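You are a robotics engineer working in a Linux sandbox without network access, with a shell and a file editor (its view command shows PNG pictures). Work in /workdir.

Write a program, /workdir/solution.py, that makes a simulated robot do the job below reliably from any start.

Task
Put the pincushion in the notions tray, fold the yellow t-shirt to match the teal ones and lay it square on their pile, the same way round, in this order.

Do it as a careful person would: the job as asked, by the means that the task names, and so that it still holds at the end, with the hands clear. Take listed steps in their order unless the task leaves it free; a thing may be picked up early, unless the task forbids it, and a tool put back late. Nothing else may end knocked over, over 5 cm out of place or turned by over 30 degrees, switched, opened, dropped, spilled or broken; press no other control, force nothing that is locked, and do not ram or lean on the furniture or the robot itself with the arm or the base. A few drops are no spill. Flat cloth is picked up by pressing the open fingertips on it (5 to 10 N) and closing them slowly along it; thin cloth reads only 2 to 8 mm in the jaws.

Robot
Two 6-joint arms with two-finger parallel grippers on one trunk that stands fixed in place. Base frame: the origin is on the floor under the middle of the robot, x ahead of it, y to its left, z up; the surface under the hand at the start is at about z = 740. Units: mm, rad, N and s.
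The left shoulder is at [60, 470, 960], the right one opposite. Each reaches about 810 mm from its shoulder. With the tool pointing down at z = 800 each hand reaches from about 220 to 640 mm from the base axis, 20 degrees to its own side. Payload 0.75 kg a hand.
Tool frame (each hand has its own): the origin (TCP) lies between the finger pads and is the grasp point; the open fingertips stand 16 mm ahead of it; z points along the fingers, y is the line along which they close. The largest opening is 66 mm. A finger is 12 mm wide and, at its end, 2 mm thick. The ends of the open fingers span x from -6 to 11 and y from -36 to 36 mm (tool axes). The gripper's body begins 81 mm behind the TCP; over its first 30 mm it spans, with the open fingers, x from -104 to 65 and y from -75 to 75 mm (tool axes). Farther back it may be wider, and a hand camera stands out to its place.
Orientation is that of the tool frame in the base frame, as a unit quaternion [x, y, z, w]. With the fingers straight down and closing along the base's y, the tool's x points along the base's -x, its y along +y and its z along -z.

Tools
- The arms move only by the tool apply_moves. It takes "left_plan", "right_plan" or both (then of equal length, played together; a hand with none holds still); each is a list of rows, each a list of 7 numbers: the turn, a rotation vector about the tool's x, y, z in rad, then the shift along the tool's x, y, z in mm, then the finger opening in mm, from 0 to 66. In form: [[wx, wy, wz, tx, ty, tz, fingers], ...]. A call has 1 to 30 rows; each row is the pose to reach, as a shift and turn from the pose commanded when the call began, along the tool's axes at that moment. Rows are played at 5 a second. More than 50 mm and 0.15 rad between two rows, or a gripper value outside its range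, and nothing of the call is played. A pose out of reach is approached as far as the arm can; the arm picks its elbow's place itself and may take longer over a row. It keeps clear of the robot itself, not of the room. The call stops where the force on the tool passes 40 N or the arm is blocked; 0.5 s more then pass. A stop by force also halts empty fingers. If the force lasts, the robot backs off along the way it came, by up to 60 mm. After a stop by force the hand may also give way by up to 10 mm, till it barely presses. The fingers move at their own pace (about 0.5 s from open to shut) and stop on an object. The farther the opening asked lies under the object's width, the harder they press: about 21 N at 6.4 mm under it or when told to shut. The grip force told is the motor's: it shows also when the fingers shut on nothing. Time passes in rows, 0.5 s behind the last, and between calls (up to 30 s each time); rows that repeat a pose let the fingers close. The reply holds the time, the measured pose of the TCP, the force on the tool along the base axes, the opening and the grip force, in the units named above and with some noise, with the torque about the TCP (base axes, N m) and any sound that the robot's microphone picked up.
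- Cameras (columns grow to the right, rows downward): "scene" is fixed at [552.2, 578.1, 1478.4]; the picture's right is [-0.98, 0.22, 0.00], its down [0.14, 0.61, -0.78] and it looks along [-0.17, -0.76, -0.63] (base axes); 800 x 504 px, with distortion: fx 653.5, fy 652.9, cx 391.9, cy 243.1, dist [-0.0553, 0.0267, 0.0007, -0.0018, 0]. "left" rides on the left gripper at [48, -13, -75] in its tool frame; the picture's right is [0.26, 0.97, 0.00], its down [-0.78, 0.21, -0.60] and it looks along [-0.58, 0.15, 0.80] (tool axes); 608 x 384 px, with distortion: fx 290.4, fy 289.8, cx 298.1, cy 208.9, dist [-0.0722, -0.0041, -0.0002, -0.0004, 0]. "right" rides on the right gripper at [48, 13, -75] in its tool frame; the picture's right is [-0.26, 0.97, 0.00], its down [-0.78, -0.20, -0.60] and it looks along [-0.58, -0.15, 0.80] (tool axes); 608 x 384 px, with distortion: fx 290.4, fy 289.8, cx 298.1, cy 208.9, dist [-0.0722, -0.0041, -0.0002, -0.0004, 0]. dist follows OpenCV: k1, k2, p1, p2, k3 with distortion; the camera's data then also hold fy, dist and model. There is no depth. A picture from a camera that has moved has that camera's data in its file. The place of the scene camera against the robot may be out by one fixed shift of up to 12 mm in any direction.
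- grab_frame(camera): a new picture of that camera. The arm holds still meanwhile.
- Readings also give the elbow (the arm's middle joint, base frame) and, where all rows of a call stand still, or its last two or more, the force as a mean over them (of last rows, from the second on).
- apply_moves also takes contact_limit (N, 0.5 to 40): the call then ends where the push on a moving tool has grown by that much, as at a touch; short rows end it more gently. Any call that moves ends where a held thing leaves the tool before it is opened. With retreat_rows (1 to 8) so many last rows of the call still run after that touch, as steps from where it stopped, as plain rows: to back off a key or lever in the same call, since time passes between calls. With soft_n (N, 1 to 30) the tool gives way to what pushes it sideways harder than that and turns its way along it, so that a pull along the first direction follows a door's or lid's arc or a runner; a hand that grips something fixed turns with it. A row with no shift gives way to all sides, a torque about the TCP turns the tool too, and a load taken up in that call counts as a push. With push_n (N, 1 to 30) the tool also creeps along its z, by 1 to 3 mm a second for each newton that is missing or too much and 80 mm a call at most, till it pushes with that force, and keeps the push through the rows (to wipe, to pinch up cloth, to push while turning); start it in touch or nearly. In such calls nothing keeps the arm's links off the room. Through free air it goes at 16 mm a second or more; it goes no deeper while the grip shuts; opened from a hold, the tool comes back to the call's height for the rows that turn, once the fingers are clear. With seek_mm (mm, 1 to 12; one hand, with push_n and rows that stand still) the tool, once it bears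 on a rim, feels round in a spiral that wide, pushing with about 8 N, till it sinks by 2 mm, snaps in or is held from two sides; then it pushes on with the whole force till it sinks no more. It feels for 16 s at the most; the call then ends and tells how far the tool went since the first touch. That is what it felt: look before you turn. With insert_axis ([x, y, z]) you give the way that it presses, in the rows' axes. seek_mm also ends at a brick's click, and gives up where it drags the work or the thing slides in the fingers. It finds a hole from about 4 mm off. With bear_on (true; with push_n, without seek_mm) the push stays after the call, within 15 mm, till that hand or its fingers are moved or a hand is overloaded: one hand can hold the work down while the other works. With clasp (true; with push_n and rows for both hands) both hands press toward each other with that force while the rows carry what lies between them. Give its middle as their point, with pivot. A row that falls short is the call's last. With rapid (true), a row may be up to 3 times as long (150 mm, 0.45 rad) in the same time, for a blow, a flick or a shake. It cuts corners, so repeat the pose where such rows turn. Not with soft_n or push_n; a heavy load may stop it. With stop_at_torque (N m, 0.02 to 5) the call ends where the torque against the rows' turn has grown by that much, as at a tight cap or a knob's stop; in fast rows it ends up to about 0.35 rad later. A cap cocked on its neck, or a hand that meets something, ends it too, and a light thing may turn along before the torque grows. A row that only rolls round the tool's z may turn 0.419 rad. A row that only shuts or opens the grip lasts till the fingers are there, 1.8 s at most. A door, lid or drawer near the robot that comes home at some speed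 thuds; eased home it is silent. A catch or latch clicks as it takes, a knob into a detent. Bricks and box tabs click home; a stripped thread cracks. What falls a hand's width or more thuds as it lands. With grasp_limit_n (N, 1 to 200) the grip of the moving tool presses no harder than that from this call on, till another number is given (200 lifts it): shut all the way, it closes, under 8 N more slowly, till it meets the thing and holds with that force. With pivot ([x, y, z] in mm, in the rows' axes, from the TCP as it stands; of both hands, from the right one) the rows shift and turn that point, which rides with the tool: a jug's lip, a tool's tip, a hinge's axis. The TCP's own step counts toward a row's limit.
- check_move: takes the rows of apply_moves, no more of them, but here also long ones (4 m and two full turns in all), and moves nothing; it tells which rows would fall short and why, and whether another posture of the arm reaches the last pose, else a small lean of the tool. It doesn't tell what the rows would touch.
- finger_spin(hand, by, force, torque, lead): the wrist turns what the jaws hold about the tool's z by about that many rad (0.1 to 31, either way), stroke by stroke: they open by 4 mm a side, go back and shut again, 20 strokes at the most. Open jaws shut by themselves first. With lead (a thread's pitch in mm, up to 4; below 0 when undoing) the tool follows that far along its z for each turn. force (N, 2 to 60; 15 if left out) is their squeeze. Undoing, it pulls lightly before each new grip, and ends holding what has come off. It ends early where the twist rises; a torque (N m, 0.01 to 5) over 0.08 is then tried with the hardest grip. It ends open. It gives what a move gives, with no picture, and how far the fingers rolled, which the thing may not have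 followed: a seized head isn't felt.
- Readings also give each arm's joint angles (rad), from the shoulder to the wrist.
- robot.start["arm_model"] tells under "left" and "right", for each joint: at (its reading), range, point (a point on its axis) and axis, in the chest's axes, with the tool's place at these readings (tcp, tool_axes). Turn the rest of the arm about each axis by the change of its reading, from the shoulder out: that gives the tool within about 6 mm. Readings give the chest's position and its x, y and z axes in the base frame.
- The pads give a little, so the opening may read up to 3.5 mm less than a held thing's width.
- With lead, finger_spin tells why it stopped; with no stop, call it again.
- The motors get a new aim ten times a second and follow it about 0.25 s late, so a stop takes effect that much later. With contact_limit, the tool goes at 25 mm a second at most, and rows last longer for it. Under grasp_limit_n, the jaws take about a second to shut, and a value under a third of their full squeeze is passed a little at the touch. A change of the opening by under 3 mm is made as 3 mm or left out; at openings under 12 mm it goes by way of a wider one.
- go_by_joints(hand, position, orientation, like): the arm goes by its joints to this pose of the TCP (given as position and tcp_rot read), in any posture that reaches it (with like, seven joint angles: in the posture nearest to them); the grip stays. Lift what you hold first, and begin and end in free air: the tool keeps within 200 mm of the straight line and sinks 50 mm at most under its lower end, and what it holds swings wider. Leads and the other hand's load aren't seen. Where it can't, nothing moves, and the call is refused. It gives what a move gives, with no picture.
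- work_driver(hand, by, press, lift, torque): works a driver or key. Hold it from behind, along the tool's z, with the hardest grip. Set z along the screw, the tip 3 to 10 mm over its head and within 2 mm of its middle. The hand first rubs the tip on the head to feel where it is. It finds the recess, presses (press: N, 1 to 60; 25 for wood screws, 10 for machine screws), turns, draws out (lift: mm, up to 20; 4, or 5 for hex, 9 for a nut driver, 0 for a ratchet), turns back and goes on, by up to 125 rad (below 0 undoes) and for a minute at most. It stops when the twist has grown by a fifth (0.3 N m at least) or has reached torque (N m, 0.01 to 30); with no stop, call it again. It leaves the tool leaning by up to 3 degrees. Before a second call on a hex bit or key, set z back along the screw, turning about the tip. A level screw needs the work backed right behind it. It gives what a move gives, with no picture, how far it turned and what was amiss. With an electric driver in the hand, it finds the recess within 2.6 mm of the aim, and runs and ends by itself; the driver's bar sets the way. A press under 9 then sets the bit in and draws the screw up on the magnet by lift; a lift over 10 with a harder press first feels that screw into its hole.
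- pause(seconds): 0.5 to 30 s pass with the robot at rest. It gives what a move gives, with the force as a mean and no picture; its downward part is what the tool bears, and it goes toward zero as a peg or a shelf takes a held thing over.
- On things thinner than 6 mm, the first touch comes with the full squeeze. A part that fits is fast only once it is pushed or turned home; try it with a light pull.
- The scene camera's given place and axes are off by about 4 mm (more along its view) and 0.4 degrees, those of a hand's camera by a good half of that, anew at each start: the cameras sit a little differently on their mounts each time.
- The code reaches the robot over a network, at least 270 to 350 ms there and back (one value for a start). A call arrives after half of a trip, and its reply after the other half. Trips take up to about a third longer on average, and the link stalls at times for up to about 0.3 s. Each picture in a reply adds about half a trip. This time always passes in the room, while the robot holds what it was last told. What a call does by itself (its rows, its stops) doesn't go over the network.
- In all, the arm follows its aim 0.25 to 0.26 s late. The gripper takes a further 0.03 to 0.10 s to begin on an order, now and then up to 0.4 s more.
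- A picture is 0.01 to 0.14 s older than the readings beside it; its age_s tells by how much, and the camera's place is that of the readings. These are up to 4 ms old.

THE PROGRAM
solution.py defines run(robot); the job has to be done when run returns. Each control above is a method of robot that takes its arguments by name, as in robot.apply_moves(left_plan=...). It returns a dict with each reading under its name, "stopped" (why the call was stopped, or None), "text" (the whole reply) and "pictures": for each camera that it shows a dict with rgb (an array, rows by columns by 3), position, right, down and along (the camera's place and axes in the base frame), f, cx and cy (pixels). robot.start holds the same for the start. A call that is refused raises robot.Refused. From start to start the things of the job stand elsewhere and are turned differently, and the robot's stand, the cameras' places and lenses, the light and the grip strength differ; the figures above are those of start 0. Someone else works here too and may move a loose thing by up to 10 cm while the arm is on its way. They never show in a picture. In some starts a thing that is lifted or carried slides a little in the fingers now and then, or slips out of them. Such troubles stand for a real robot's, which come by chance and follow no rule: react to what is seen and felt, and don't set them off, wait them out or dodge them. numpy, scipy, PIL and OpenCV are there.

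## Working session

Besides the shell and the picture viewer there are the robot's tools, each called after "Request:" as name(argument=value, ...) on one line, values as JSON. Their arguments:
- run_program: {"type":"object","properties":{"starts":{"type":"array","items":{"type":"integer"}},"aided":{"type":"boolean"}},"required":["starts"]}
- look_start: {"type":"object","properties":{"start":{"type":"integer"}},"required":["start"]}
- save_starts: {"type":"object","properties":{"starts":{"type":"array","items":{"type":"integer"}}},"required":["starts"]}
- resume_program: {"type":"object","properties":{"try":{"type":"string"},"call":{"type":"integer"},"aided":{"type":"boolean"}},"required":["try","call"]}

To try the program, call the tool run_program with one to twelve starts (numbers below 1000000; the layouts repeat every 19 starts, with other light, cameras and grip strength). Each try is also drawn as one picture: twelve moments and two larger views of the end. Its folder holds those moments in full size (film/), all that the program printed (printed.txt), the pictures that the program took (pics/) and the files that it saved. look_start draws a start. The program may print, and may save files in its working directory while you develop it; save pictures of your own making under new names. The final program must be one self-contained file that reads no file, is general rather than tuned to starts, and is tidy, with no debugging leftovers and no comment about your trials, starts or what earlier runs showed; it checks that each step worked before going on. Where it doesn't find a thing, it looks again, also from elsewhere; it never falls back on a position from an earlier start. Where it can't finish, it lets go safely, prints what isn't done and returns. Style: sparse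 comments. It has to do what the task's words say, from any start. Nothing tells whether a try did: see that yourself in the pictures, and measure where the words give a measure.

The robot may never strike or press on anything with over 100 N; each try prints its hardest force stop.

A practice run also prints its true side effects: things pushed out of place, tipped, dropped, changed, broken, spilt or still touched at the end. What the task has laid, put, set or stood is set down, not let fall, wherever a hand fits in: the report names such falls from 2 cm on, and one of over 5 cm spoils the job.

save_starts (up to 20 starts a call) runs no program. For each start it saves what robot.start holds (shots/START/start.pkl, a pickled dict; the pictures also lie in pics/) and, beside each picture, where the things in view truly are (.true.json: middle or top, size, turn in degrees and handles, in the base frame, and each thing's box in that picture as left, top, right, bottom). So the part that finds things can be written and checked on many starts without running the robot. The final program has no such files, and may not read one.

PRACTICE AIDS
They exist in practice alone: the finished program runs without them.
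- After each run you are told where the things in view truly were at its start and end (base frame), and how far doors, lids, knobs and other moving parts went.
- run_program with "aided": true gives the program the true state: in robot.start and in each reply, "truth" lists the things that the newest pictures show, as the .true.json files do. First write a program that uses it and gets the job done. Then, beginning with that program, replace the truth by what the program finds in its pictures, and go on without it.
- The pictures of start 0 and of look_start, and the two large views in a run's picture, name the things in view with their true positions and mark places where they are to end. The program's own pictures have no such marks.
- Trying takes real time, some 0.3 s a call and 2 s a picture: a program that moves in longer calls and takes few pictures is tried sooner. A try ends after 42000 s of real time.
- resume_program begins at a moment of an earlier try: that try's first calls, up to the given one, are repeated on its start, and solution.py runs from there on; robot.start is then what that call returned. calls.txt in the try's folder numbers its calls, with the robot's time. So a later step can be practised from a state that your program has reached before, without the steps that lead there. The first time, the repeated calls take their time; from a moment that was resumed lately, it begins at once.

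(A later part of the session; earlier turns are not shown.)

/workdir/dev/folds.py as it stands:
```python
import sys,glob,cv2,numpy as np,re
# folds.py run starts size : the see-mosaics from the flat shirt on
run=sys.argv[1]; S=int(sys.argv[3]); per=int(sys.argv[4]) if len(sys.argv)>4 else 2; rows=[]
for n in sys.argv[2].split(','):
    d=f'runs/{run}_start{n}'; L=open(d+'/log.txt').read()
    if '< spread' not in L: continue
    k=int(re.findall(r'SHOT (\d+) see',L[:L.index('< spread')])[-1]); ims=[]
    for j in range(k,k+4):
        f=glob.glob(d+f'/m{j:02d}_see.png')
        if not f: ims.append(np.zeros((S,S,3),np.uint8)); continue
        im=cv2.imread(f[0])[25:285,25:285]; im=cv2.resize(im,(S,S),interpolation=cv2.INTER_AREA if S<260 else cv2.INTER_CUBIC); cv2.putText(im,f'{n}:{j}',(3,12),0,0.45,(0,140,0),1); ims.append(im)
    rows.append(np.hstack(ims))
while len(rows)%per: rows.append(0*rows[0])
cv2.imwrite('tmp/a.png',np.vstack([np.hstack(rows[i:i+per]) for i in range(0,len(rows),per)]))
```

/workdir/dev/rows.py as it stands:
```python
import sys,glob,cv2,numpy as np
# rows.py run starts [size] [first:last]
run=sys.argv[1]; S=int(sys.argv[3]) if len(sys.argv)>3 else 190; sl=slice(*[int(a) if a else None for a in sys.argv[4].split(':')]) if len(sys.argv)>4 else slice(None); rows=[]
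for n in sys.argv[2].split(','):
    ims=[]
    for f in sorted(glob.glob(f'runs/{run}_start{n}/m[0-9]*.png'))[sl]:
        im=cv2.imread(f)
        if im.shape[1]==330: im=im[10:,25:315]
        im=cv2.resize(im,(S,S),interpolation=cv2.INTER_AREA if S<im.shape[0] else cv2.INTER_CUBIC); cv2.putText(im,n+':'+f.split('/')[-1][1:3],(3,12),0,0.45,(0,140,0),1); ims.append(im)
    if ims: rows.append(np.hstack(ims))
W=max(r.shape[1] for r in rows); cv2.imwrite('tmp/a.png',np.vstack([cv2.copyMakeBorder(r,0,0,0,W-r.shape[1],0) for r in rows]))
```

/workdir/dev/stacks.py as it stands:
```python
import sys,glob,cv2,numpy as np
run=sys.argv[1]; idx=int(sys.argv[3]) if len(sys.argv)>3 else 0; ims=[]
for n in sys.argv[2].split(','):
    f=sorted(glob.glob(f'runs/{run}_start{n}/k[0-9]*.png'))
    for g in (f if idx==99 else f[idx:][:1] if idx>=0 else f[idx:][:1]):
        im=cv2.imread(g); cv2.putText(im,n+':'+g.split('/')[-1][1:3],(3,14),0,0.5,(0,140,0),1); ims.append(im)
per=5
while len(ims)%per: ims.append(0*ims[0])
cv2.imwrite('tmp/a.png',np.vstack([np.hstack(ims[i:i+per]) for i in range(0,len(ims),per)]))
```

Request:
run_program(starts=[0,1,2,4,6,8,9,11,12,13,14,3], aided=true)

```text
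start 0: the program ran to its end; ended at 286 s after 126 calls; force stops 0; side effects: none; picture: runs/022_start0/film.png
truly, at the start (base frame, mm): pincushion middle [277.0, 97.0, 756.0], turned -112.0 degrees; notions tray top [617.0, -439.0, 745.0], turned -54.0 degrees; yellow t-shirt middle [506.0, -80.0, 770.0], its own corners (two of the hem, then the upper outer ends) [[451.0, -97.0, 741.0], [463.0, -34.0, 741.0], [487.0, 16.0, 741.0], [551.0, -97.0, 741.0]], the middle of its top edge [494.0, -28.0, 773.0], 22% lying open; folded teal t-shirt middle [393.0, -470.0, 770.0], turned -97.0 degrees; folded teal t-shirt middle [385.0, -476.0, 750.0], turned -100.0 degrees; notions tray middle [617.0, -439.0, 751.0], turned -54.0 degrees; binding reel middle [658.0, -471.0, 753.0], turned -69.0 degrees
truly, at the end (base frame, mm): pincushion middle [598.0, -419.0, 761.0], turned -177.0 degrees; notions tray top [617.0, -439.0, 745.0], turned -54.0 degrees; yellow t-shirt middle [372.0, -472.0, 795.0], its own corners (two of the hem, then the upper outer ends) [[437.0, -449.0, 787.0], [405.0, -568.0, 779.0], [426.0, -500.0, 794.0], [447.0, -470.0, 788.0]], the middle of its top edge [478.0, -500.0, 783.0], 33% lying open; folded teal t-shirt middle [385.0, -472.0, 770.0], turned -102.0 degrees; folded teal t-shirt middle [378.0, -468.0, 750.0], turned -100.0 degrees
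wall 2347 t 284.0

start 1: the program ran to its end; ended at 405 s after 165 calls; force stops 0; side effects: none; picture: runs/022_start1/film.png
truly, at the start (base frame, mm): pincushion middle [306.0, 87.0, 756.0], turned 37.0 degrees; notions tray top [605.0, -369.0, 745.0], turned -76.0 degrees; yellow t-shirt middle [426.0, -86.0, 770.0], its own corners (two of the hem, then the upper outer ends) [[381.0, -121.0, 741.0], [370.0, -58.0, 741.0], [375.0, -3.0, 741.0], [474.0, -87.0, 741.0]], the middle of its top edge [396.0, -43.0, 772.0], 21% lying open; folded teal t-shirt middle [365.0, -385.0, 770.0], turned -70.0 degrees; folded teal t-shirt middle [362.0, -390.0, 750.0], turned -72.0 degrees; notions tray middle [605.0, -369.0, 751.0], turned -76.0 degrees; binding reel middle [632.0, -414.0, 753.0], turned -91.0 degrees
truly, at the end (base frame, mm): pincushion middle [599.0, -342.0, 761.0], turned -16.0 degrees; notions tray top [605.0, -369.0, 745.0], turned -76.0 degrees; yellow t-shirt middle [363.0, -391.0, 794.0], its own corners (two of the hem, then the upper outer ends) [[406.0, -319.0, 793.0], [461.0, -446.0, 782.0], [453.0, -409.0, 784.0], [397.0, -392.0, 790.0]], the middle of its top edge [450.0, -350.0, 782.0], 32% lying open; folded teal t-shirt middle [367.0, -382.0, 770.0], turned -71.0 degrees; folded teal t-shirt middle [365.0, -377.0, 750.0], turned -72.0 degrees
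wall 3502 t 403.6

start 2: the program ran to its end; ended at 326 s after 141 calls; force stops 0; side effects: none; picture: runs/022_start2/film.png
truly, at the start (base frame, mm): pincushion middle [290.0, 159.0, 756.0], turned 124.0 degrees; notions tray top [538.0, -276.0, 745.0], turned -96.0 degrees; yellow t-shirt middle [355.0, -55.0, 770.0], its own corners (two of the hem, then the upper outer ends) [[298.0, -60.0, 741.0], [323.0, -1.0, 741.0], [357.0, 43.0, 741.0], [395.0, -81.0, 741.0]], the middle of its top edge [354.0, -2.0, 773.0], 22% lying open; folded teal t-shirt middle [327.0, -316.0, 770.0], turned -75.0 degrees; folded teal t-shirt middle [323.0, -320.0, 750.0], turned -78.0 degrees; notions tray middle [538.0, -276.0, 751.0], turned -96.0 degrees; binding reel middle [548.0, -327.0, 753.0], turned -111.0 degrees
truly, at the end (base frame, mm): pincushion middle [518.0, -278.0, 761.0], turned 77.0 degrees; notions tray top [537.0, -276.0, 745.0], turned -96.0 degrees; yellow t-shirt middle [307.0, -319.0, 796.0], its own corners (two of the hem, then the upper outer ends) [[320.0, -273.0, 794.0], [376.0, -377.0, 799.0], [340.0, -357.0, 799.0], [364.0, -227.0, 781.0]], the middle of its top edge [412.0, -309.0, 784.0], 31% lying open; folded teal t-shirt middle [325.0, -324.0, 770.0], turned -79.0 degrees; folded teal t-shirt middle [321.0, -312.0, 750.0], turned -80.0 degrees; binding reel middle [549.0, -331.0, 753.0], turned -110.0 degrees; notions tray middle [537.0, -276.0, 751.0], turned -96.0 degrees
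wall 2840 t 323.8

start 4: the program ran to its end; ended at 292 s after 122 calls; force stops 0; side effects: none; picture: runs/022_start4/film.png
truly, at the start (base frame, mm): pincushion middle [285.0, 117.0, 756.0], turned 53.0 degrees; notions tray top [616.0, -370.0, 745.0], turned -72.0 degrees; yellow t-shirt middle [424.0, -6.0, 770.0], its own corners (two of the hem, then the upper outer ends) [[381.0, -43.0, 741.0], [366.0, 19.0, 741.0], [367.0, 74.0, 741.0], [472.0, -3.0, 741.0]], the middle of its top edge [391.0, 36.0, 772.0], 21% lying open; folded teal t-shirt middle [398.0, -420.0, 770.0], turned -82.0 degrees; folded teal t-shirt middle [393.0, -425.0, 750.0], turned -85.0 degrees; notions tray middle [616.0, -370.0, 751.0], turned -72.0 degrees; binding reel middle [646.0, -413.0, 753.0], turned -87.0 degrees; fabric bolt middle [800.0, -501.0, 794.0], turned -90.0 degrees; fabric bolt middle [800.0, -509.0, 758.0], turned -93.0 degrees
truly, at the end (base frame, mm): pincushion middle [605.0, -345.0, 761.0], turned -4.0 degrees; notions tray top [616.0, -370.0, 745.0], turned -72.0 degrees; yellow t-shirt middle [519.0, 46.0, 749.0], its own corners (two of the hem, then the upper outer ends) [[394.0, -111.0, 742.0], [589.0, -140.0, 748.0], [460.0, 71.0, 795.0], [399.0, 183.0, 741.0]], the middle of its top edge [585.0, 215.0, 744.0], 61% lying open; notions tray middle [616.0, -370.0, 751.0], turned -72.0 degrees; binding reel middle [646.0, -413.0, 753.0], turned -87.0 degrees; folded teal t-shirt middle [398.0, -420.0, 770.0], turned -82.0 degrees; folded teal t-shirt middle [393.0, -425.0, 750.0], turned -85.0 degrees; fabric bolt middle [800.0, -501.0, 794.0], turned -90.0 degrees; folded fabric middle [729.0, 601.0, 771.0],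 its own corners [[634.0, 702.0, 770.0], [635.0, 695.0, 771.0], [639.0, 696.0, 771.0], [644.0, 699.0, 773.0]], 27% lying open; fabric bolt middle [800.0, -509.0, 758.0], turned -93.0 degrees; ball of yarn middle [710.0, 460.0, 1149.0], turned 6.0 degrees
b, *a, **k); log(f"< {name}", r if isinstance(r, (bool, type(None))) else ""); return r
                                          ~^^^^^^^^^^^^^^
  File "solution.py", line 1061, in spread
    raise Failed("the t-shirt could not be spread out")
<run_path>.Failed: the t-shirt could not be spread out

wall 2858 t 292.1

start 6: the program ran to its end; ended at 433 s after 175 calls; force stops 0; side effects: none; picture: runs/022_start6/film.png
truly, at the start (base frame, mm): pincushion middle [270.0, 206.0, 756.0], turned -138.0 degrees; notions tray top [606.0, -446.0, 745.0], turned -126.0 degrees; yellow t-shirt middle [382.0, -97.0, 770.0], its own corners (two of the hem, then the upper outer ends) [[332.0, -123.0, 741.0], [332.0, -59.0, 741.0], [346.0, -6.0, 741.0], [429.0, -105.0, 741.0]], the middle of its top edge [361.0, -48.0, 772.0], 22% lying open; folded teal t-shirt middle [363.0, -457.0, 770.0], turned -76.0 degrees; folded teal t-shirt middle [359.0, -461.0, 750.0], turned -79.0 degrees; notions tray middle [606.0, -446.0, 751.0], turned -126.0 degrees; binding reel middle [589.0, -495.0, 753.0], turned -141.0 degrees
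truly, at the end (base frame, mm): pincushion middle [624.0, -422.0, 761.0], turned 152.0 degrees; notions tray top [607.0, -445.0, 745.0], turned -126.0 degrees; yellow t-shirt middle [356.0, -458.0, 793.0], its own corners (two of the hem, then the upper outer ends) [[428.0, -390.0, 786.0], [443.0, -520.0, 787.0], [433.0, -483.0, 789.0], [408.0, -456.0, 786.0]], the middle of its top edge [452.0, -432.0, 782.0], 32% lying open; folded teal t-shirt middle [363.0, -456.0, 770.0], turned -76.0 degrees; folded teal t-shirt middle [360.0, -448.0, 750.0], turned -78.0 degrees; binding reel middle [590.0, -495.0, 753.0], turned -141.0 degrees
wall 3505 t 431.4

start 8: the program ran to its end; ended at 294 s after 126 calls; force stops 0; side effects: none; picture: runs/022_start8/film.png
truly, at the start (base frame, mm): pincushion middle [327.0, 175.0, 756.0], turned -85.0 degrees; notions tray top [648.0, -386.0, 745.0], turned -126.0 degrees; yellow t-shirt middle [441.0, -43.0, 770.0], its own corners (two of the hem, then the upper outer ends) [[385.0, -55.0, 741.0], [403.0, 7.0, 741.0], [431.0, 54.0, 741.0], [483.0, -65.0, 741.0]], the middle of its top edge [433.0, 9.0, 773.0], 22% lying open; folded teal t-shirt middle [425.0, -396.0, 770.0], turned -92.0 degrees; folded teal t-shirt middle [419.0, -403.0, 750.0], turned -95.0 degrees
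truly, at the end (base frame, mm): pincushion middle [658.0, -359.0, 761.0], turned -138.0 degrees; notions tray top [648.0, -386.0, 745.0], turned -126.0 degrees; yellow t-shirt middle [524.0, 58.0, 749.0], its own corners (two of the hem, then the upper outer ends) [[398.0, -82.0, 742.0], [593.0, -167.0, 746.0], [414.0, 62.0, 747.0], [442.0, 221.0, 741.0]], the middle of its top edge [571.0, 223.0, 753.0], 58% lying open; notions tray middle [648.0, -386.0, 751.0], turned -126.0 degrees; binding reel middle [631.0, -435.0, 753.0], turned -141.0 degrees; folded teal t-shirt middle [425.0, -396.0, 770.0], turned -92.0 degrees; folded teal t-shirt middle [419.0, -403.0, 750.0], turned -95.0 degrees; fabric bolt middle [850.0, -451.0, 794.0], turned -90.0 degrees; fabric bolt middle [850.0, -459.0, 758.0], turned -93.0 degrees
b, *a, **k); log(f"< {name}", r if isinstance(r, (bool, type(None))) else ""); return r
                                          ~^^^^^^^^^^^^^^
  File "solution.py", line 1061, in spread
    raise Failed("the t-shirt could not be spread out")
<run_path>.Failed: the t-shirt could not be spread out

wall 2872 t 293.7

start 9: the program ran to its end; ended at 342 s after 148 calls; force stops 0; side effects: none; picture: runs/022_start9/film.png
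truly, at the start (base frame, mm): pincushion middle [258.0, 177.0, 756.0], turned 13.0 degrees; notions tray top [617.0, -445.0, 745.0], turned -96.0 degrees; yellow t-shirt middle [476.0, -86.0, 770.0], its own corners (two of the hem, then the upper outer ends) [[424.0, -109.0, 741.0], [429.0, -45.0, 741.0], [448.0, 7.0, 741.0], [522.0, -99.0, 741.0]], the middle of its top edge [459.0, -36.0, 772.0], 21% lying open; folded teal t-shirt middle [391.0, -417.0, 770.0], turned -67.0 degrees; folded teal t-shirt middle [388.0, -421.0, 750.0], turned -70.0 degrees; notions tray middle [617.0, -445.0, 751.0], turned -96.0 degrees
truly, at the end (base frame, mm): pincushion middle [619.0, -415.0, 761.0], turned -59.0 degrees; notions tray top [617.0, -445.0, 745.0], turned -96.0 degrees; yellow t-shirt middle [377.0, -425.0, 796.0], its own corners (two of the hem, then the upper outer ends) [[439.0, -371.0, 786.0], [468.0, -451.0, 784.0], [447.0, -445.0, 797.0], [429.0, -423.0, 806.0]], the middle of its top edge [475.0, -384.0, 782.0], 30% lying open; folded teal t-shirt middle [388.0, -421.0, 770.0], turned -69.0 degrees; folded teal t-shirt middle [385.0, -416.0, 750.0], turned -69.0 degrees; binding reel middle [627.0, -496.0, 753.0], turned -111.0 degrees; notions tray middle [617.0, -445.0, 751.0], turned -96.0 degrees
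wall 2813 t 340.6

start 11: the program ran to its end; ended at 344 s after 145 calls; force stops 0; side effects: none; picture: runs/022_start11/film.png
truly, at the start (base frame, mm): pincushion middle [291.0, 281.0, 756.0], turned -164.0 degrees; notions tray top [559.0, -308.0, 745.0], turned -102.0 degrees; yellow t-shirt middle [370.0, -57.0, 770.0], its own corners (two of the hem, then the upper outer ends) [[317.0, -80.0, 741.0], [322.0, -16.0, 741.0], [340.0, 36.0, 741.0], [416.0, -69.0, 741.0]], the middle of its top edge [351.0, -7.0, 773.0], 22% lying open; folded teal t-shirt middle [299.0, -260.0, 770.0], turned -86.0 degrees; folded teal t-shirt middle [295.0, -267.0, 750.0], turned -89.0 degrees; notions tray middle [559.0, -308.0, 751.0], turned -102.0 degrees; binding reel middle [563.0, -360.0, 753.0], turned -117.0 degrees
truly, at the end (base frame, mm): pincushion middle [567.0, -282.0, 761.0], turned 127.0 degrees; notions tray top [559.0, -308.0, 745.0], turned -102.0 degrees; yellow t-shirt middle [283.0, -259.0, 796.0], its own corners (two of the hem, then the upper outer ends) [[363.0, -216.0, 784.0], [326.0, -298.0, 796.0], [311.0, -268.0, 813.0], [347.0, -239.0, 795.0]], the middle of its top edge [393.0, -276.0, 786.0], 32% lying open; folded teal t-shirt middle [294.0, -254.0, 770.0], turned -88.0 degrees; folded teal t-shirt middle [290.0, -251.0, 750.0], turned -88.0 degrees
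wall 2739 t 342.3

start 12: the program ran to its end; ended at 272 s after 124 calls; force stops 1, the hardest at 47 N; side effects: none; picture: runs/022_start12/film.png
truly, at the start (base frame, mm): pincushion middle [347.0, 258.0, 756.0], turned -101.0 degrees; notions tray top [554.0, -243.0, 745.0], turned -84.0 degrees; yellow t-shirt middle [494.0, 44.0, 770.0], its own corners (two of the hem, then the upper outer ends) [[443.0, 18.0, 741.0], [444.0, 82.0, 741.0], [459.0, 135.0, 741.0], [541.0, 35.0, 741.0]], the middle of its top edge [473.0, 93.0, 773.0], 22% lying open; folded teal t-shirt middle [343.0, -369.0, 770.0], turned -91.0 degrees; folded teal t-shirt middle [337.0, -376.0, 750.0], turned -94.0 degrees; notions tray middle [554.0, -243.0, 751.0], turned -84.0 degrees; binding reel middle [574.0, -291.0, 753.0], turned -99.0 degrees
truly, at the end (base frame, mm): pincushion middle [561.0, -231.0, 761.0], turned -165.0 degrees; notions tray top [580.0, -235.0, 745.0], turned -85.0 degrees; yellow t-shirt middle [456.0, 57.0, 745.0], its own corners (two of the hem, then the upper outer ends) [[258.0, 191.0, 747.0], [252.0, -86.0, 749.0], [529.0, -96.0, 741.0], [524.0, 201.0, 741.0]], the middle of its top edge [633.0, 55.0, 742.0], 92% lying open; folded teal t-shirt middle [343.0, -369.0, 770.0], turned -91.0 degrees; folded teal t-shirt middle [337.0, -376.0, 750.0], turned -94.0 degrees; notions tray middle [580.0, -235.0, 751.0], turned -85.0 degrees; binding reel middle [597.0, -281.0, 753.0], turned -100.0 degrees
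b, *a, **k); log(f"< {name}", r if isinstance(r, (bool, type(None))) else ""); return r
                                          ~^^^^^^^^^^^^^^
  File "solution.py", line 1061, in spread
    raise Failed("the t-shirt could not be spread out")
<run_path>.Failed: the t-shirt could not be spread out

wall 2293 t 271.4

start 13: the program ran to its end; ended at 384 s after 160 calls; force stops 0; side effects: none; picture: runs/022_start13/film.png
truly, at the start (base frame, mm): pincushion middle [247.0, 214.0, 756.0], turned -125.0 degrees; notions tray top [551.0, -396.0, 745.0], turned -63.0 degrees; yellow t-shirt middle [394.0, 4.0, 770.0], its own corners (two of the hem, then the upper outer ends) [[348.0, -29.0, 741.0], [339.0, 34.0, 741.0], [345.0, 89.0, 741.0], [442.0, 3.0, 741.0]], the middle of its top edge [365.0, 49.0, 772.0], 21% lying open; folded teal t-shirt middle [316.0, -424.0, 770.0], turned -89.0 degrees; notions tray middle [551.0, -396.0, 751.0], turned -63.0 degrees; folded teal t-shirt middle [312.0, -431.0, 750.0], turned -91.0 degrees; binding reel middle [587.0, -434.0, 753.0], turned -78.0 degrees; fabric bolt middle [750.0, -451.0, 794.0], turned -90.0 degrees; fabric bolt middle [750.0, -459.0, 758.0], turned -93.0 degrees
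truly, at the end (base frame, mm): pincushion middle [532.0, -383.0, 761.0], turned 179.0 degrees; notions tray top [551.0, -396.0, 745.0], turned -63.0 degrees; yellow t-shirt middle [299.0, -425.0, 797.0], its own corners (two of the hem, then the upper outer ends) [[353.0, -393.0, 793.0], [358.0, -477.0, 785.0], [352.0, -473.0, 805.0], [341.0, -433.0, 806.0]], the middle of its top edge [399.0, -430.0, 784.0], 32% lying open; folded teal t-shirt middle [313.0, -422.0, 770.0], turned -91.0 degrees; folded teal t-shirt middle [316.0, -420.0, 750.0], turned -92.0 degrees
wall 3232 t 382.0

start 14: the program ran to its end; ended at 256 s after 113 calls; force stops 0; side effects: none; picture: runs/022_start14/film.png
truly, at the start (base frame, mm): pincushion middle [427.0, 165.0, 756.0], turned -106.0 degrees; notions tray top [609.0, -320.0, 745.0], turned -62.0 degrees; yellow t-shirt middle [494.0, -9.0, 770.0], its own corners (two of the hem, then the upper outer ends) [[439.0, -27.0, 741.0], [449.0, 36.0, 741.0], [471.0, 86.0, 741.0], [539.0, -24.0, 741.0]], the middle of its top edge [479.0, 42.0, 772.0], 22% lying open; folded teal t-shirt middle [375.0, -326.0, 770.0], turned -102.0 degrees; folded teal t-shirt middle [366.0, -332.0, 750.0], turned -104.0 degrees
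truly, at the end (base frame, mm): pincushion middle [596.0, -293.0, 761.0], turned -177.0 degrees; notions tray top [609.0, -320.0, 745.0], turned -62.0 degrees; yellow t-shirt middle [453.0, 27.0, 749.0], its own corners (two of the hem, then the upper outer ends) [[258.0, 31.0, 742.0], [270.0, -12.0, 746.0], [549.0, 64.0, 741.0], [553.0, 9.0, 759.0]], the middle of its top edge [626.0, 38.0, 742.0], 52% lying open; folded teal t-shirt middle [375.0, -326.0, 770.0], turned -102.0 degrees; folded teal t-shirt middle [366.0, -332.0, 750.0], turned -104.0 degrees; notions tray middle [609.0, -320.0, 751.0], turned -62.0 degrees
 row = {hand: self.within_reach(hand, aim) for hand, aim in row.items()}
                 ~~~~~~~~~~~~~~~~~^^^^^^^^^^^
  File "solution.py", line 385, in within_reach
    raise Failed(f"the {hand} hand can't reach {aim[:3].round()}")
<run_path>.Failed: the right hand can't reach [ 481. -354.  893.]

wall 2322 t 256.1

start 3: the program ran to its end; ended at 293 s after 121 calls; force stops 0; side effects: none; picture: runs/022_start3/film.png
truly, at the start (base frame, mm): pincushion middle [307.0, 95.0, 756.0], turned -28.0 degrees; notions tray top [553.0, -401.0, 745.0], turned -57.0 degrees; yellow t-shirt middle [359.0, -178.0, 770.0], its own corners (two of the hem, then the upper outer ends) [[305.0, -195.0, 741.0], [316.0, -132.0, 741.0], [339.0, -83.0, 741.0], [404.0, -195.0, 741.0]], the middle of its top edge [346.0, -127.0, 773.0], 21% lying open; notions tray middle [553.0, -401.0, 751.0], turned -57.0 degrees; folded teal t-shirt middle [324.0, -542.0, 770.0], turned -81.0 degrees; folded teal t-shirt middle [320.0, -546.0, 750.0], turned -83.0 degrees; binding reel middle [593.0, -435.0, 753.0], turned -72.0 degrees
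truly, at the end (base frame, mm): pincushion middle [526.0, -400.0, 761.0], turned -87.0 degrees; notions tray top [553.0, -401.0, 745.0], turned -57.0 degrees; yellow t-shirt middle [483.0, 13.0, 748.0], its own corners (two of the hem, then the upper outer ends) [[327.0, 171.0, 752.0], [296.0, -96.0, 742.0], [612.0, -131.0, 742.0], [569.0, 183.0, 742.0]], the middle of its top edge [507.0, -15.0, 753.0], 72% lying open; notions tray middle [553.0, -401.0, 751.0], turned -57.0 degrees; folded fabric middle [679.0, 551.0, 771.0], its own corners [[584.0, 652.0, 770.0], [585.0, 645.0, 771.0], [589.0, 646.0, 771.0], [594.0, 649.0, 773.0]], 27% lying open; fabric bolt middle [750.0, -551.0, 794.0], turned -90.0 degrees; fabric bolt middle [750.0, -559.0, 758.0], turned -93.0 degrees
b, *a, **k); log(f"< {name}", r if isinstance(r, (bool, type(None))) else ""); return r
                                          ~^^^^^^^^^^^^^^
  File "solution.py", line 1061, in spread
    raise Failed("the t-shirt could not be spread out")
<run_path>.Failed: the t-shirt could not be spread out

wall 3262 t 292.3
```

```bash
cd /workdir; for s in 0 1 2 6 9 11 13 14; do echo "== $s"; grep -h -E "^(VAR|NOTE (strip|packet)|STACK|PILE|  TEXT|  GAP)" runs/022_start$s/log.txt | cut -c1-230; done; python3 dev/stacks.py 022 0,9,13,1,6,11,2 99; cp tmp/a.png tmp/b.png; python3 dev/rows.py 022 1,3,4,6,8,12,13 150 0:10
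```

```text
== 0
VAR 1
  GAP 22
NOTE strip [629.5  23.9] 2.9 [146.3 148.5 150.5 156.2 158.5 162.3 164.4 166.4 168.1 166.4 170.4 174.3 176.4 178.2] [-377.1  -89.1   11.    93.8]
PILE home ([385.0, -476.0], -7.8, 200, 183) [([393.0, -470.0], -7.0), ([385.0, -476.0], -10.0)]
PILE goal ([365.0, -188.0], 10.0, 199, 180)
PILE there ([359.0, -192.0], 11.8, 201, 180) [([367.0, -192.0], 12.0), ([362.0, -198.0], 11.0)]
STACK stack v39 c114 corners [[66.0, -108.0], [79.0, 94.0], [-93.0, 91.0], [-106.0, -67.0]] neck [97. -7.] top 820.0 teal [367.0, -192.0, 770.0] -78.0 ext [-109. -115.  113.   99.] est [-7.  5.]
STACK stack v42 c125 corners [[79.0, 90.0], [-94.0, 91.0], [-107.0, -69.0], [67.0, -108.0]] neck [97. -8.] top 819.0 teal [385.0, -472.0, 770.0] -102.0 ext [-118. -118.  108.   98.] est [ 1. -4.]
PILE back ([385.0, -476.0], -7.8, 200, 183) [([385.0, -472.0], -12.0), ([378.0, -468.0], -10.0)]
== 1
VAR 2
  GAP 21
  GAP 25
NOTE strip [631.5  23.5] 1.4 [160.4 164.4 162.4 164.4 164.4 166.2 164.4 164.4 162.4 162.4 162.4 164.4 168.3 166.4] [-374.5  -83.9    9.4   84.2]
PILE home ([371.0, -390.0], 19.7, 203, 183) [([365.0, -385.0], 20.0), ([362.0, -390.0], 18.0)]
PILE goal ([359.0, -178.0], -2.0, 199, 180)
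PILE there ([370.0, -183.0], -0.0, 200, 182) [([364.0, -177.0], 0.0), ([361.0, -186.0], -1.0)]
STACK stack v49 c153 corners [[72.0, -120.0], [80.0, 92.0], [-88.0, 87.0], [-88.0, -82.0]] neck [89.  4.] top 814.0 teal [364.0, -177.0, 770.0] -90.0 ext [-102. -118.  106.   96.] est [ 6. -3.]
STACK stack v52 c164 corners [[72.0, -121.0], [84.0, 84.0], [-89.0, 86.0], [-88.0, -84.0]] neck [89.  3.] top 815.0 teal [367.0, -382.0, 770.0] -71.0 ext [-102. -119.  109.  101.] est [ 1. -9.]
PILE back ([371.0, -390.0], 19.7, 203, 183) [([367.0, -382.0], 19.0), ([365.0, -377.0], 18.0)]
== 2
VAR 3
  GAP 14
  GAP 17
  GAP 20
NOTE strip [614.6  85.9] 10.8 [125.6 133.8 136.5 144.  147.  149.  154.5 157.2 162.4 166.4 172.3 180.2 188.7 193.6] [-385.3  -93.2    8.9  102.9]
NOTE packet [402.4  45.6] 14.2 [169.8 174.1 179.3 185.9 191.4 195.3 200.  204.1 206.  208.3 210.3 206.8] [ -95.9 -103.9  102.6  106.1]
PILE home ([317.0, -316.0], 14.3, 202, 182) [([327.0, -316.0], 15.0), ([323.0, -320.0], 12.0)]
PILE goal ([316.0, -166.0], -2.0, 199, 180)
PILE there ([313.0, -166.0], 1.3, 200, 182) [([325.0, -167.0], 2.0), ([320.0, -177.0], 0.0)]
STACK stack v43 c129 corners [[83.0, -48.0], [51.0, 117.0], [-95.0, 92.0], [-100.0, -72.0]] neck [88. -1.] top 827.0 teal [325.0, -167.0, 770.0] -88.0 ext [-106. -109.  100.  118.] est [-12.   4.]
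STACK stack v46 c140 corners [[83.0, -49.0], [50.0, 110.0], [-99.0, 87.0], [-102.0, -74.0]] neck [88. -2.] top 827.0 teal [325.0, -324.0, 770.0] -79.0 ext [-111. -116.   98.  107.] est [-6.  9.]
PILE back ([317.0, -316.0], 14.3, 202, 182) [([325.0, -324.0], 11.0), ([321.0, -312.0], 10.0)]
== 6
VAR 2
  GAP 18
  GAP 22
NOTE strip [627.9  20.5] -0.5 [148.2 152.2 156.3 158.4 162.2 166.1 166.4 168.2 170.4 170.4 174.2 176.4 178.4 178.2] [-374.6  -87.6    8.4   93.4]
PILE home ([357.0, -454.0], 14.3, 204, 185) [([363.0, -457.0], 14.0), ([359.0, -461.0], 11.0)]
PILE goal ([355.0, -178.0], -2.0, 199, 180)
PILE there ([353.0, -183.0], -0.0, 202, 182) [([359.0, -183.0], 1.0), ([354.0, -192.0], -1.0)]
STACK stack v52 c163 corners [[87.0, 96.0], [-79.0, 92.0], [-96.0, -80.0], [58.0, -124.0]] neck [91.  3.] top 823.0 teal [359.0, -183.0, 770.0] -89.0 ext [-101. -120.  109.  104.] est [-6.  3.]
STACK stack v55 c174 corners [[58.0, -125.0], [85.0, 93.0], [-81.0, 91.0], [-96.0, -81.0]] neck [92.  2.] top 823.0 teal [363.0, -456.0, 770.0] -76.0 ext [-101. -122.  109.  102.] est [-5.  3.]
PILE back ([357.0, -454.0], 14.3, 204, 185) [([363.0, -456.0], 14.0), ([360.0, -448.0], 12.0)]
== 9
VAR 1
  GAP 19
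  GAP 23
NOTE strip [626.3  19. ] -0.8 [138.1 142.2 148.6 152.2 156.5 158.5 164.2 164.5 166.5 168.5 170.5 174.6 172.3 170.6] [-375.2  -86.5   14.9   87.9]
PILE home ([392.0, -423.0], 23.7, 202, 181) [([391.0, -417.0], 23.0), ([388.0, -421.0], 20.0)]
PILE goal ([365.0, -178.0], -2.0, 199, 180)
PILE there ([360.0, -176.0], -0.0, 200, 180) [([359.0, -176.0], 1.0), ([354.0, -185.0], -1.0)]
STACK stack v46 c136 corners [[88.0, 77.0], [-96.0, 81.0], [-95.0, -78.0], [53.0, -104.0]] neck [95.  2.] top 821.0 teal [359.0, -176.0, 770.0] -89.0 ext [ -98. -115.  106.   93.] est [1. 3.]
STACK stack v49 c147 corners [[55.0, -103.0], [87.0, 78.0], [-97.0, 79.0], [-95.0, -81.0]] neck [94.  3.] top 821.0 teal [388.0, -421.0, 770.0] -69.0 ext [-103. -117.  106.   96.] est [ 3. -3.]
PILE back ([392.0, -423.0], 23.7, 202, 181) [([388.0, -421.0], 21.0), ([385.0, -416.0], 21.0)]
== 11
VAR 2
  GAP 23
NOTE strip [635.9  36.9] 0.3 [146.  152.1 160.  166.1 172.  174.1 178.1 178.3 180.3 178.3 180.3 180.3 178.3 176.3] [-371.5  -92.1   14.4   91.6]
PILE home ([297.0, -264.0], 3.8, 197, 180) [([299.0, -260.0], 4.0), ([295.0, -267.0], 1.0)]
PILE goal ([305.0, -168.0], -2.0, 199, 180)
PILE there ([299.0, -165.0], 0.0, 198, 182) [([301.0, -161.0], 2.0), ([295.0, -171.0], 1.0)]
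STACK stack v44 c134 corners [[81.0, 78.0], [-79.0, 82.0], [-102.0, -90.0], [59.0, -107.0]] neck [ 98. -24.] top 825.0 teal [301.0, -161.0, 770.0] -88.0 ext [-103. -110.  113.   98.] est [-2. -1.]
STACK stack v47 c144 corners [[83.0, 76.0], [-79.0, 82.0], [-103.0, -89.0], [57.0, -109.0]] neck [ 98. -25.] top 825.0 teal [294.0, -254.0, 770.0] -88.0 ext [-113. -104.  109.  102.] est [  3. -10.]
PILE back ([297.0, -264.0], 3.8, 197, 180) [([294.0, -254.0], 2.0), ([290.0, -251.0], 2.0)]
== 13
VAR 1
  GAP 16
NOTE strip [641.2  17.4] -0.6 [166.8 167.1 169.1 169.1 169.1 169.1 169.1 170.3 170.8 169.1 172.4 175.1 175.1 173.1] [-376.1  -86.7   10.3   87.8]
PILE home ([310.0, -427.0], -0.0, 200, 178) [([316.0, -424.0], 1.0), ([312.0, -431.0], -1.0)]
PILE goal ([339.0, -178.0], -2.0, 199, 180)
PILE there ([340.0, -181.0], -0.0, 200, 182) [([345.0, -176.0], 2.0), ([341.0, -187.0], -1.0)]
STACK stack v48 c148 corners [[74.0, -100.0], [85.0, 89.0], [-93.0, 88.0], [-96.0, -77.0]] neck [86. -7.] top 820.0 teal [345.0, -176.0, 770.0] -88.0 ext [-104. -114.  106.   96.] est [-5. -2.]
STACK stack v51 c159 corners [[84.0, 89.0], [-95.0, 87.0], [-96.0, -77.0], [74.0, -100.0]] neck [86. -6.] top 820.0 teal [313.0, -422.0, 770.0] -91.0 ext [-108. -115.  104.   99.] est [-3. -5.]
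PILE back ([310.0, -427.0], -0.0, 200, 178) [([313.0, -422.0], -1.0), ([316.0, -420.0], -2.0)]
== 14
VAR 2
  GAP 20
  GAP 24
NOTE strip [629.   34.6] 3.6 [148.1 152.  154.2 156.2 160.  158.2 160.2 160.2 162.2 160.1 162.  164.2 164.2 164.2] [-377.9  -83.5   10.1   83.9]
PILE home ([373.0, -328.0], -101.8, 182, 200) [([375.0, -326.0], -12.0), ([366.0, -332.0], -14.0)]
```

View /workdir/tmp/b.png

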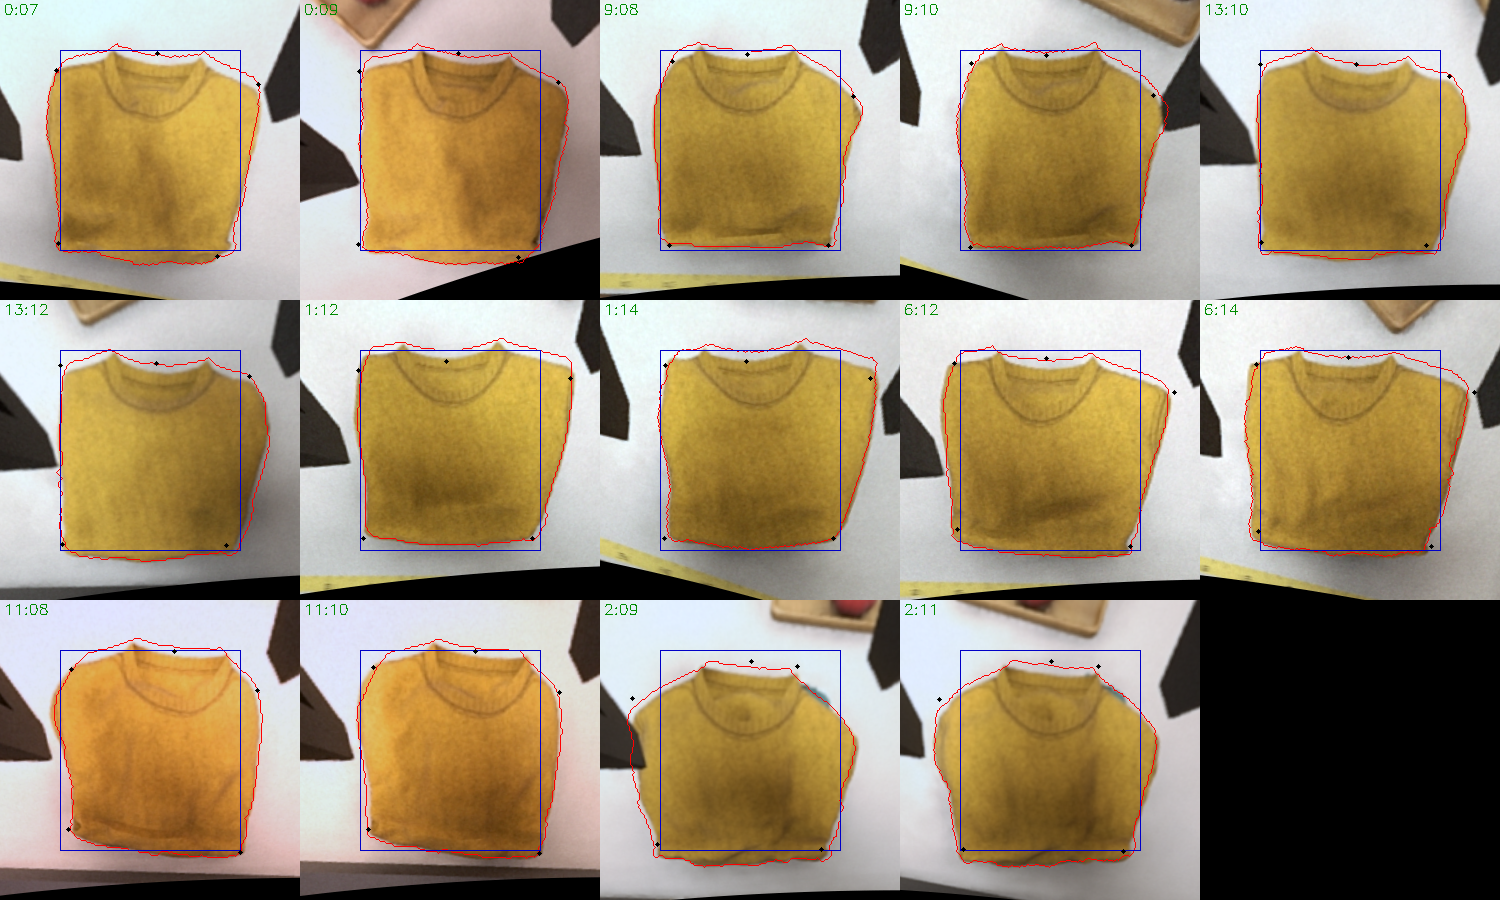

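View /workdir/tmp/a.png

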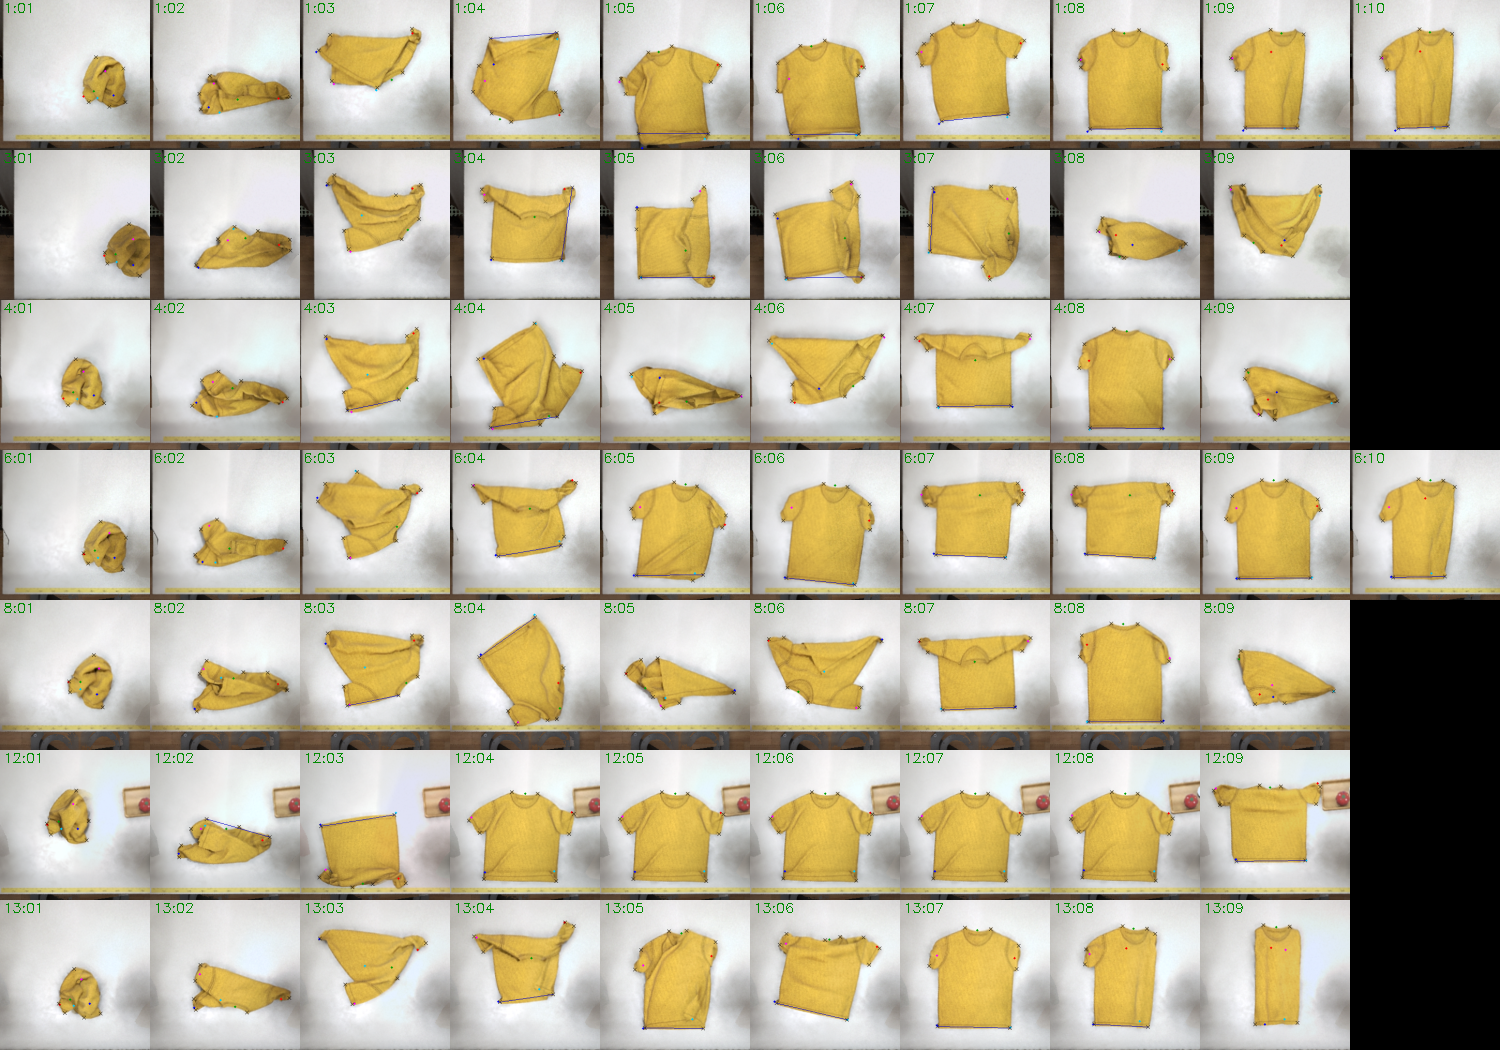

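```bash
cd /workdir && grep -E "^(PINCH|  held|  area|> |  TEXT)|stopped" runs/022_start12/log.txt | cut -c1-260 | head -60; cat dev/loadv.py dev/shirts.py; python3 dev/folds.py 022 0,1,2,6,9,11,13,14 190
```

```text
> survey c0
> take_cushion c34
> set_cushion c37
> take_cushion c46
> set_cushion c49
> spread c57
  area 23544.0 hem None flat None
> string_out c60
PINCH {'left': ([438.0, 124.0], 'A@24')}
  held True
  area 39520.0 hem ('A@29', 'hem1@26') flat None
> shake_out c69
PINCH {'left': ([471.0, 101.0], 'hem1@15'), 'right': ([406.0, -135.0], 'A@19')}
  held True
  area 73624.0 hem ('hem1@9', 'hem0@7') flat None
> shake_out c77
PINCH {'left': ([449.0, 228.0], 'hem0@17'), 'right': ([489.0, -39.0], 'hem1@20')}
  held True
  area 100096.0 hem None flat (array([577.2,  27.9]), -3.5, np.float64(345.0), True)
> shake_out c85
PINCH {'left': ([482.0, 235.0], 'B@5'), 'right': ([496.0, -151.0], 'A@13')}
  held False
  area 99812.0 hem None flat (array([576.5,  28.5]), -3.4, np.float64(344.0), True)
> shake_out c91
PINCH {'left': ([481.0, 231.0], 'B@10'), 'right': ([493.0, -149.0], 'A@13')}
  held False
  area 99688.0 hem None flat (array([577.2,  31.9]), -2.8, np.float64(343.0), True)
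> shake_out c97
PINCH {'left': ([482.0, 229.0], 'B@11'), 'right': ([490.0, -147.0], 'A@16')}
  c99 t=207.6 w=1565 | l [483, 230, 743, -30, 2, -1, 30] err [0. 0. 0.] F [1 0 4] op 30.1 | r [492, -146, 762, 37, 2, 1, 30] err [0. 0. 0.] F [-7 -5  2] op 30.4 stopped in row 10 (right hand): the force on the tool passed its limit at 47 N (the readings are fr
  held False
  area 99808.0 hem None flat (array([576.5,  29.2]), -3.4, np.float64(343.0), True)
> shake_out c105
PINCH {'left': ([483.0, 231.0], 'B@12'), 'right': ([491.0, -145.0], 'A@15')}
  held False
  area 99472.0 hem None flat (array([576.8,  27.8]), -4.0, np.float64(342.0), True)
> shake_out c111
PINCH {'left': ([496.0, 224.0], 'B@10'), 'right': ([480.0, -146.0], 'A@26')}
  held True
  area 90420.0 hem ('hem0@9', 'hem1@3') flat None
> shake_out c119
PINCH {'left': ([327.0, 172.0], 'hem0@9'), 'right': ([329.0, -80.0], 'hem1@13')}
  held True
import pickle,glob,sys
exec(''.join(open(f).read() for f in sorted(glob.glob('/workdir/src/[a-y]_*.py'))))
_h=open('/workdir/dev/hooks.py').read(); exec(_h[_h.index('def mosaic'):_h.index('def shot')]); exec(_h[_h.index('def show'):_h.index('class Spy')])
np.set_printoptions(suppress=True,linewidth=200,precision=1)
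def loadv(f):
    d=pickle.load(open(f,'rb')); v=View.__new__(View); v.__dict__.update(d); v.rgb=cv2.imdecode(d['jpg'],1).astype(np.float32)/180
    m=np.zeros(v.rgb.shape[:2],np.uint8)
    for o in FINGERS[v.hand]: cv2.fillPoly(m,[np.array(o)],1)
    v.clear=m==0; return v
def views(run,ns=None): return [loadv(f) for f in sorted(glob.glob(run+'/v[0-9]*.pkl')) if ns is None or int(f.split('/')[-1][1:4]) in ns]
def vimg(v): return np.clip(v.rgb*220,0,255).astype(np.uint8)[:,:,::-1].copy()
def tile(ims,cols,f):
    H=max(i.shape[0] for i in ims); W=max(i.shape[1] for i in ims); ims=[cv2.copyMakeBorder(i,0,H-i.shape[0],0,W-i.shape[1],0) for i in ims]
    while len(ims)%cols: ims.append(ims[0]*0)
    cv2.imwrite(f,np.vstack([np.hstack(ims[i:i+cols]) for i in range(0,len(ims),cols)]))
import re,sys; exec(open('dev/loadv.py').read())
def shirt_at(run,k):
    L=open(run+'/log.txt').read(); n=int(re.search(rf'SHOT {k} see c\d+ v(\d+)',L).group(1)); V=views(run,(n-1,n)); S=pickle.load(open(run+'/state.pkl','rb')); near,far,right,left=S['sides']
    top=((GRID > [near + 3, right + 8]) & (GRID < [far - 8, left - 2])).all(axis=-1); y=footprint(V,is_yellow,5)[0]
    return Shirt(blobs(grow(grow(y&top&~Box(**S['tray']).mask(5),-2),2))[0],V)
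```

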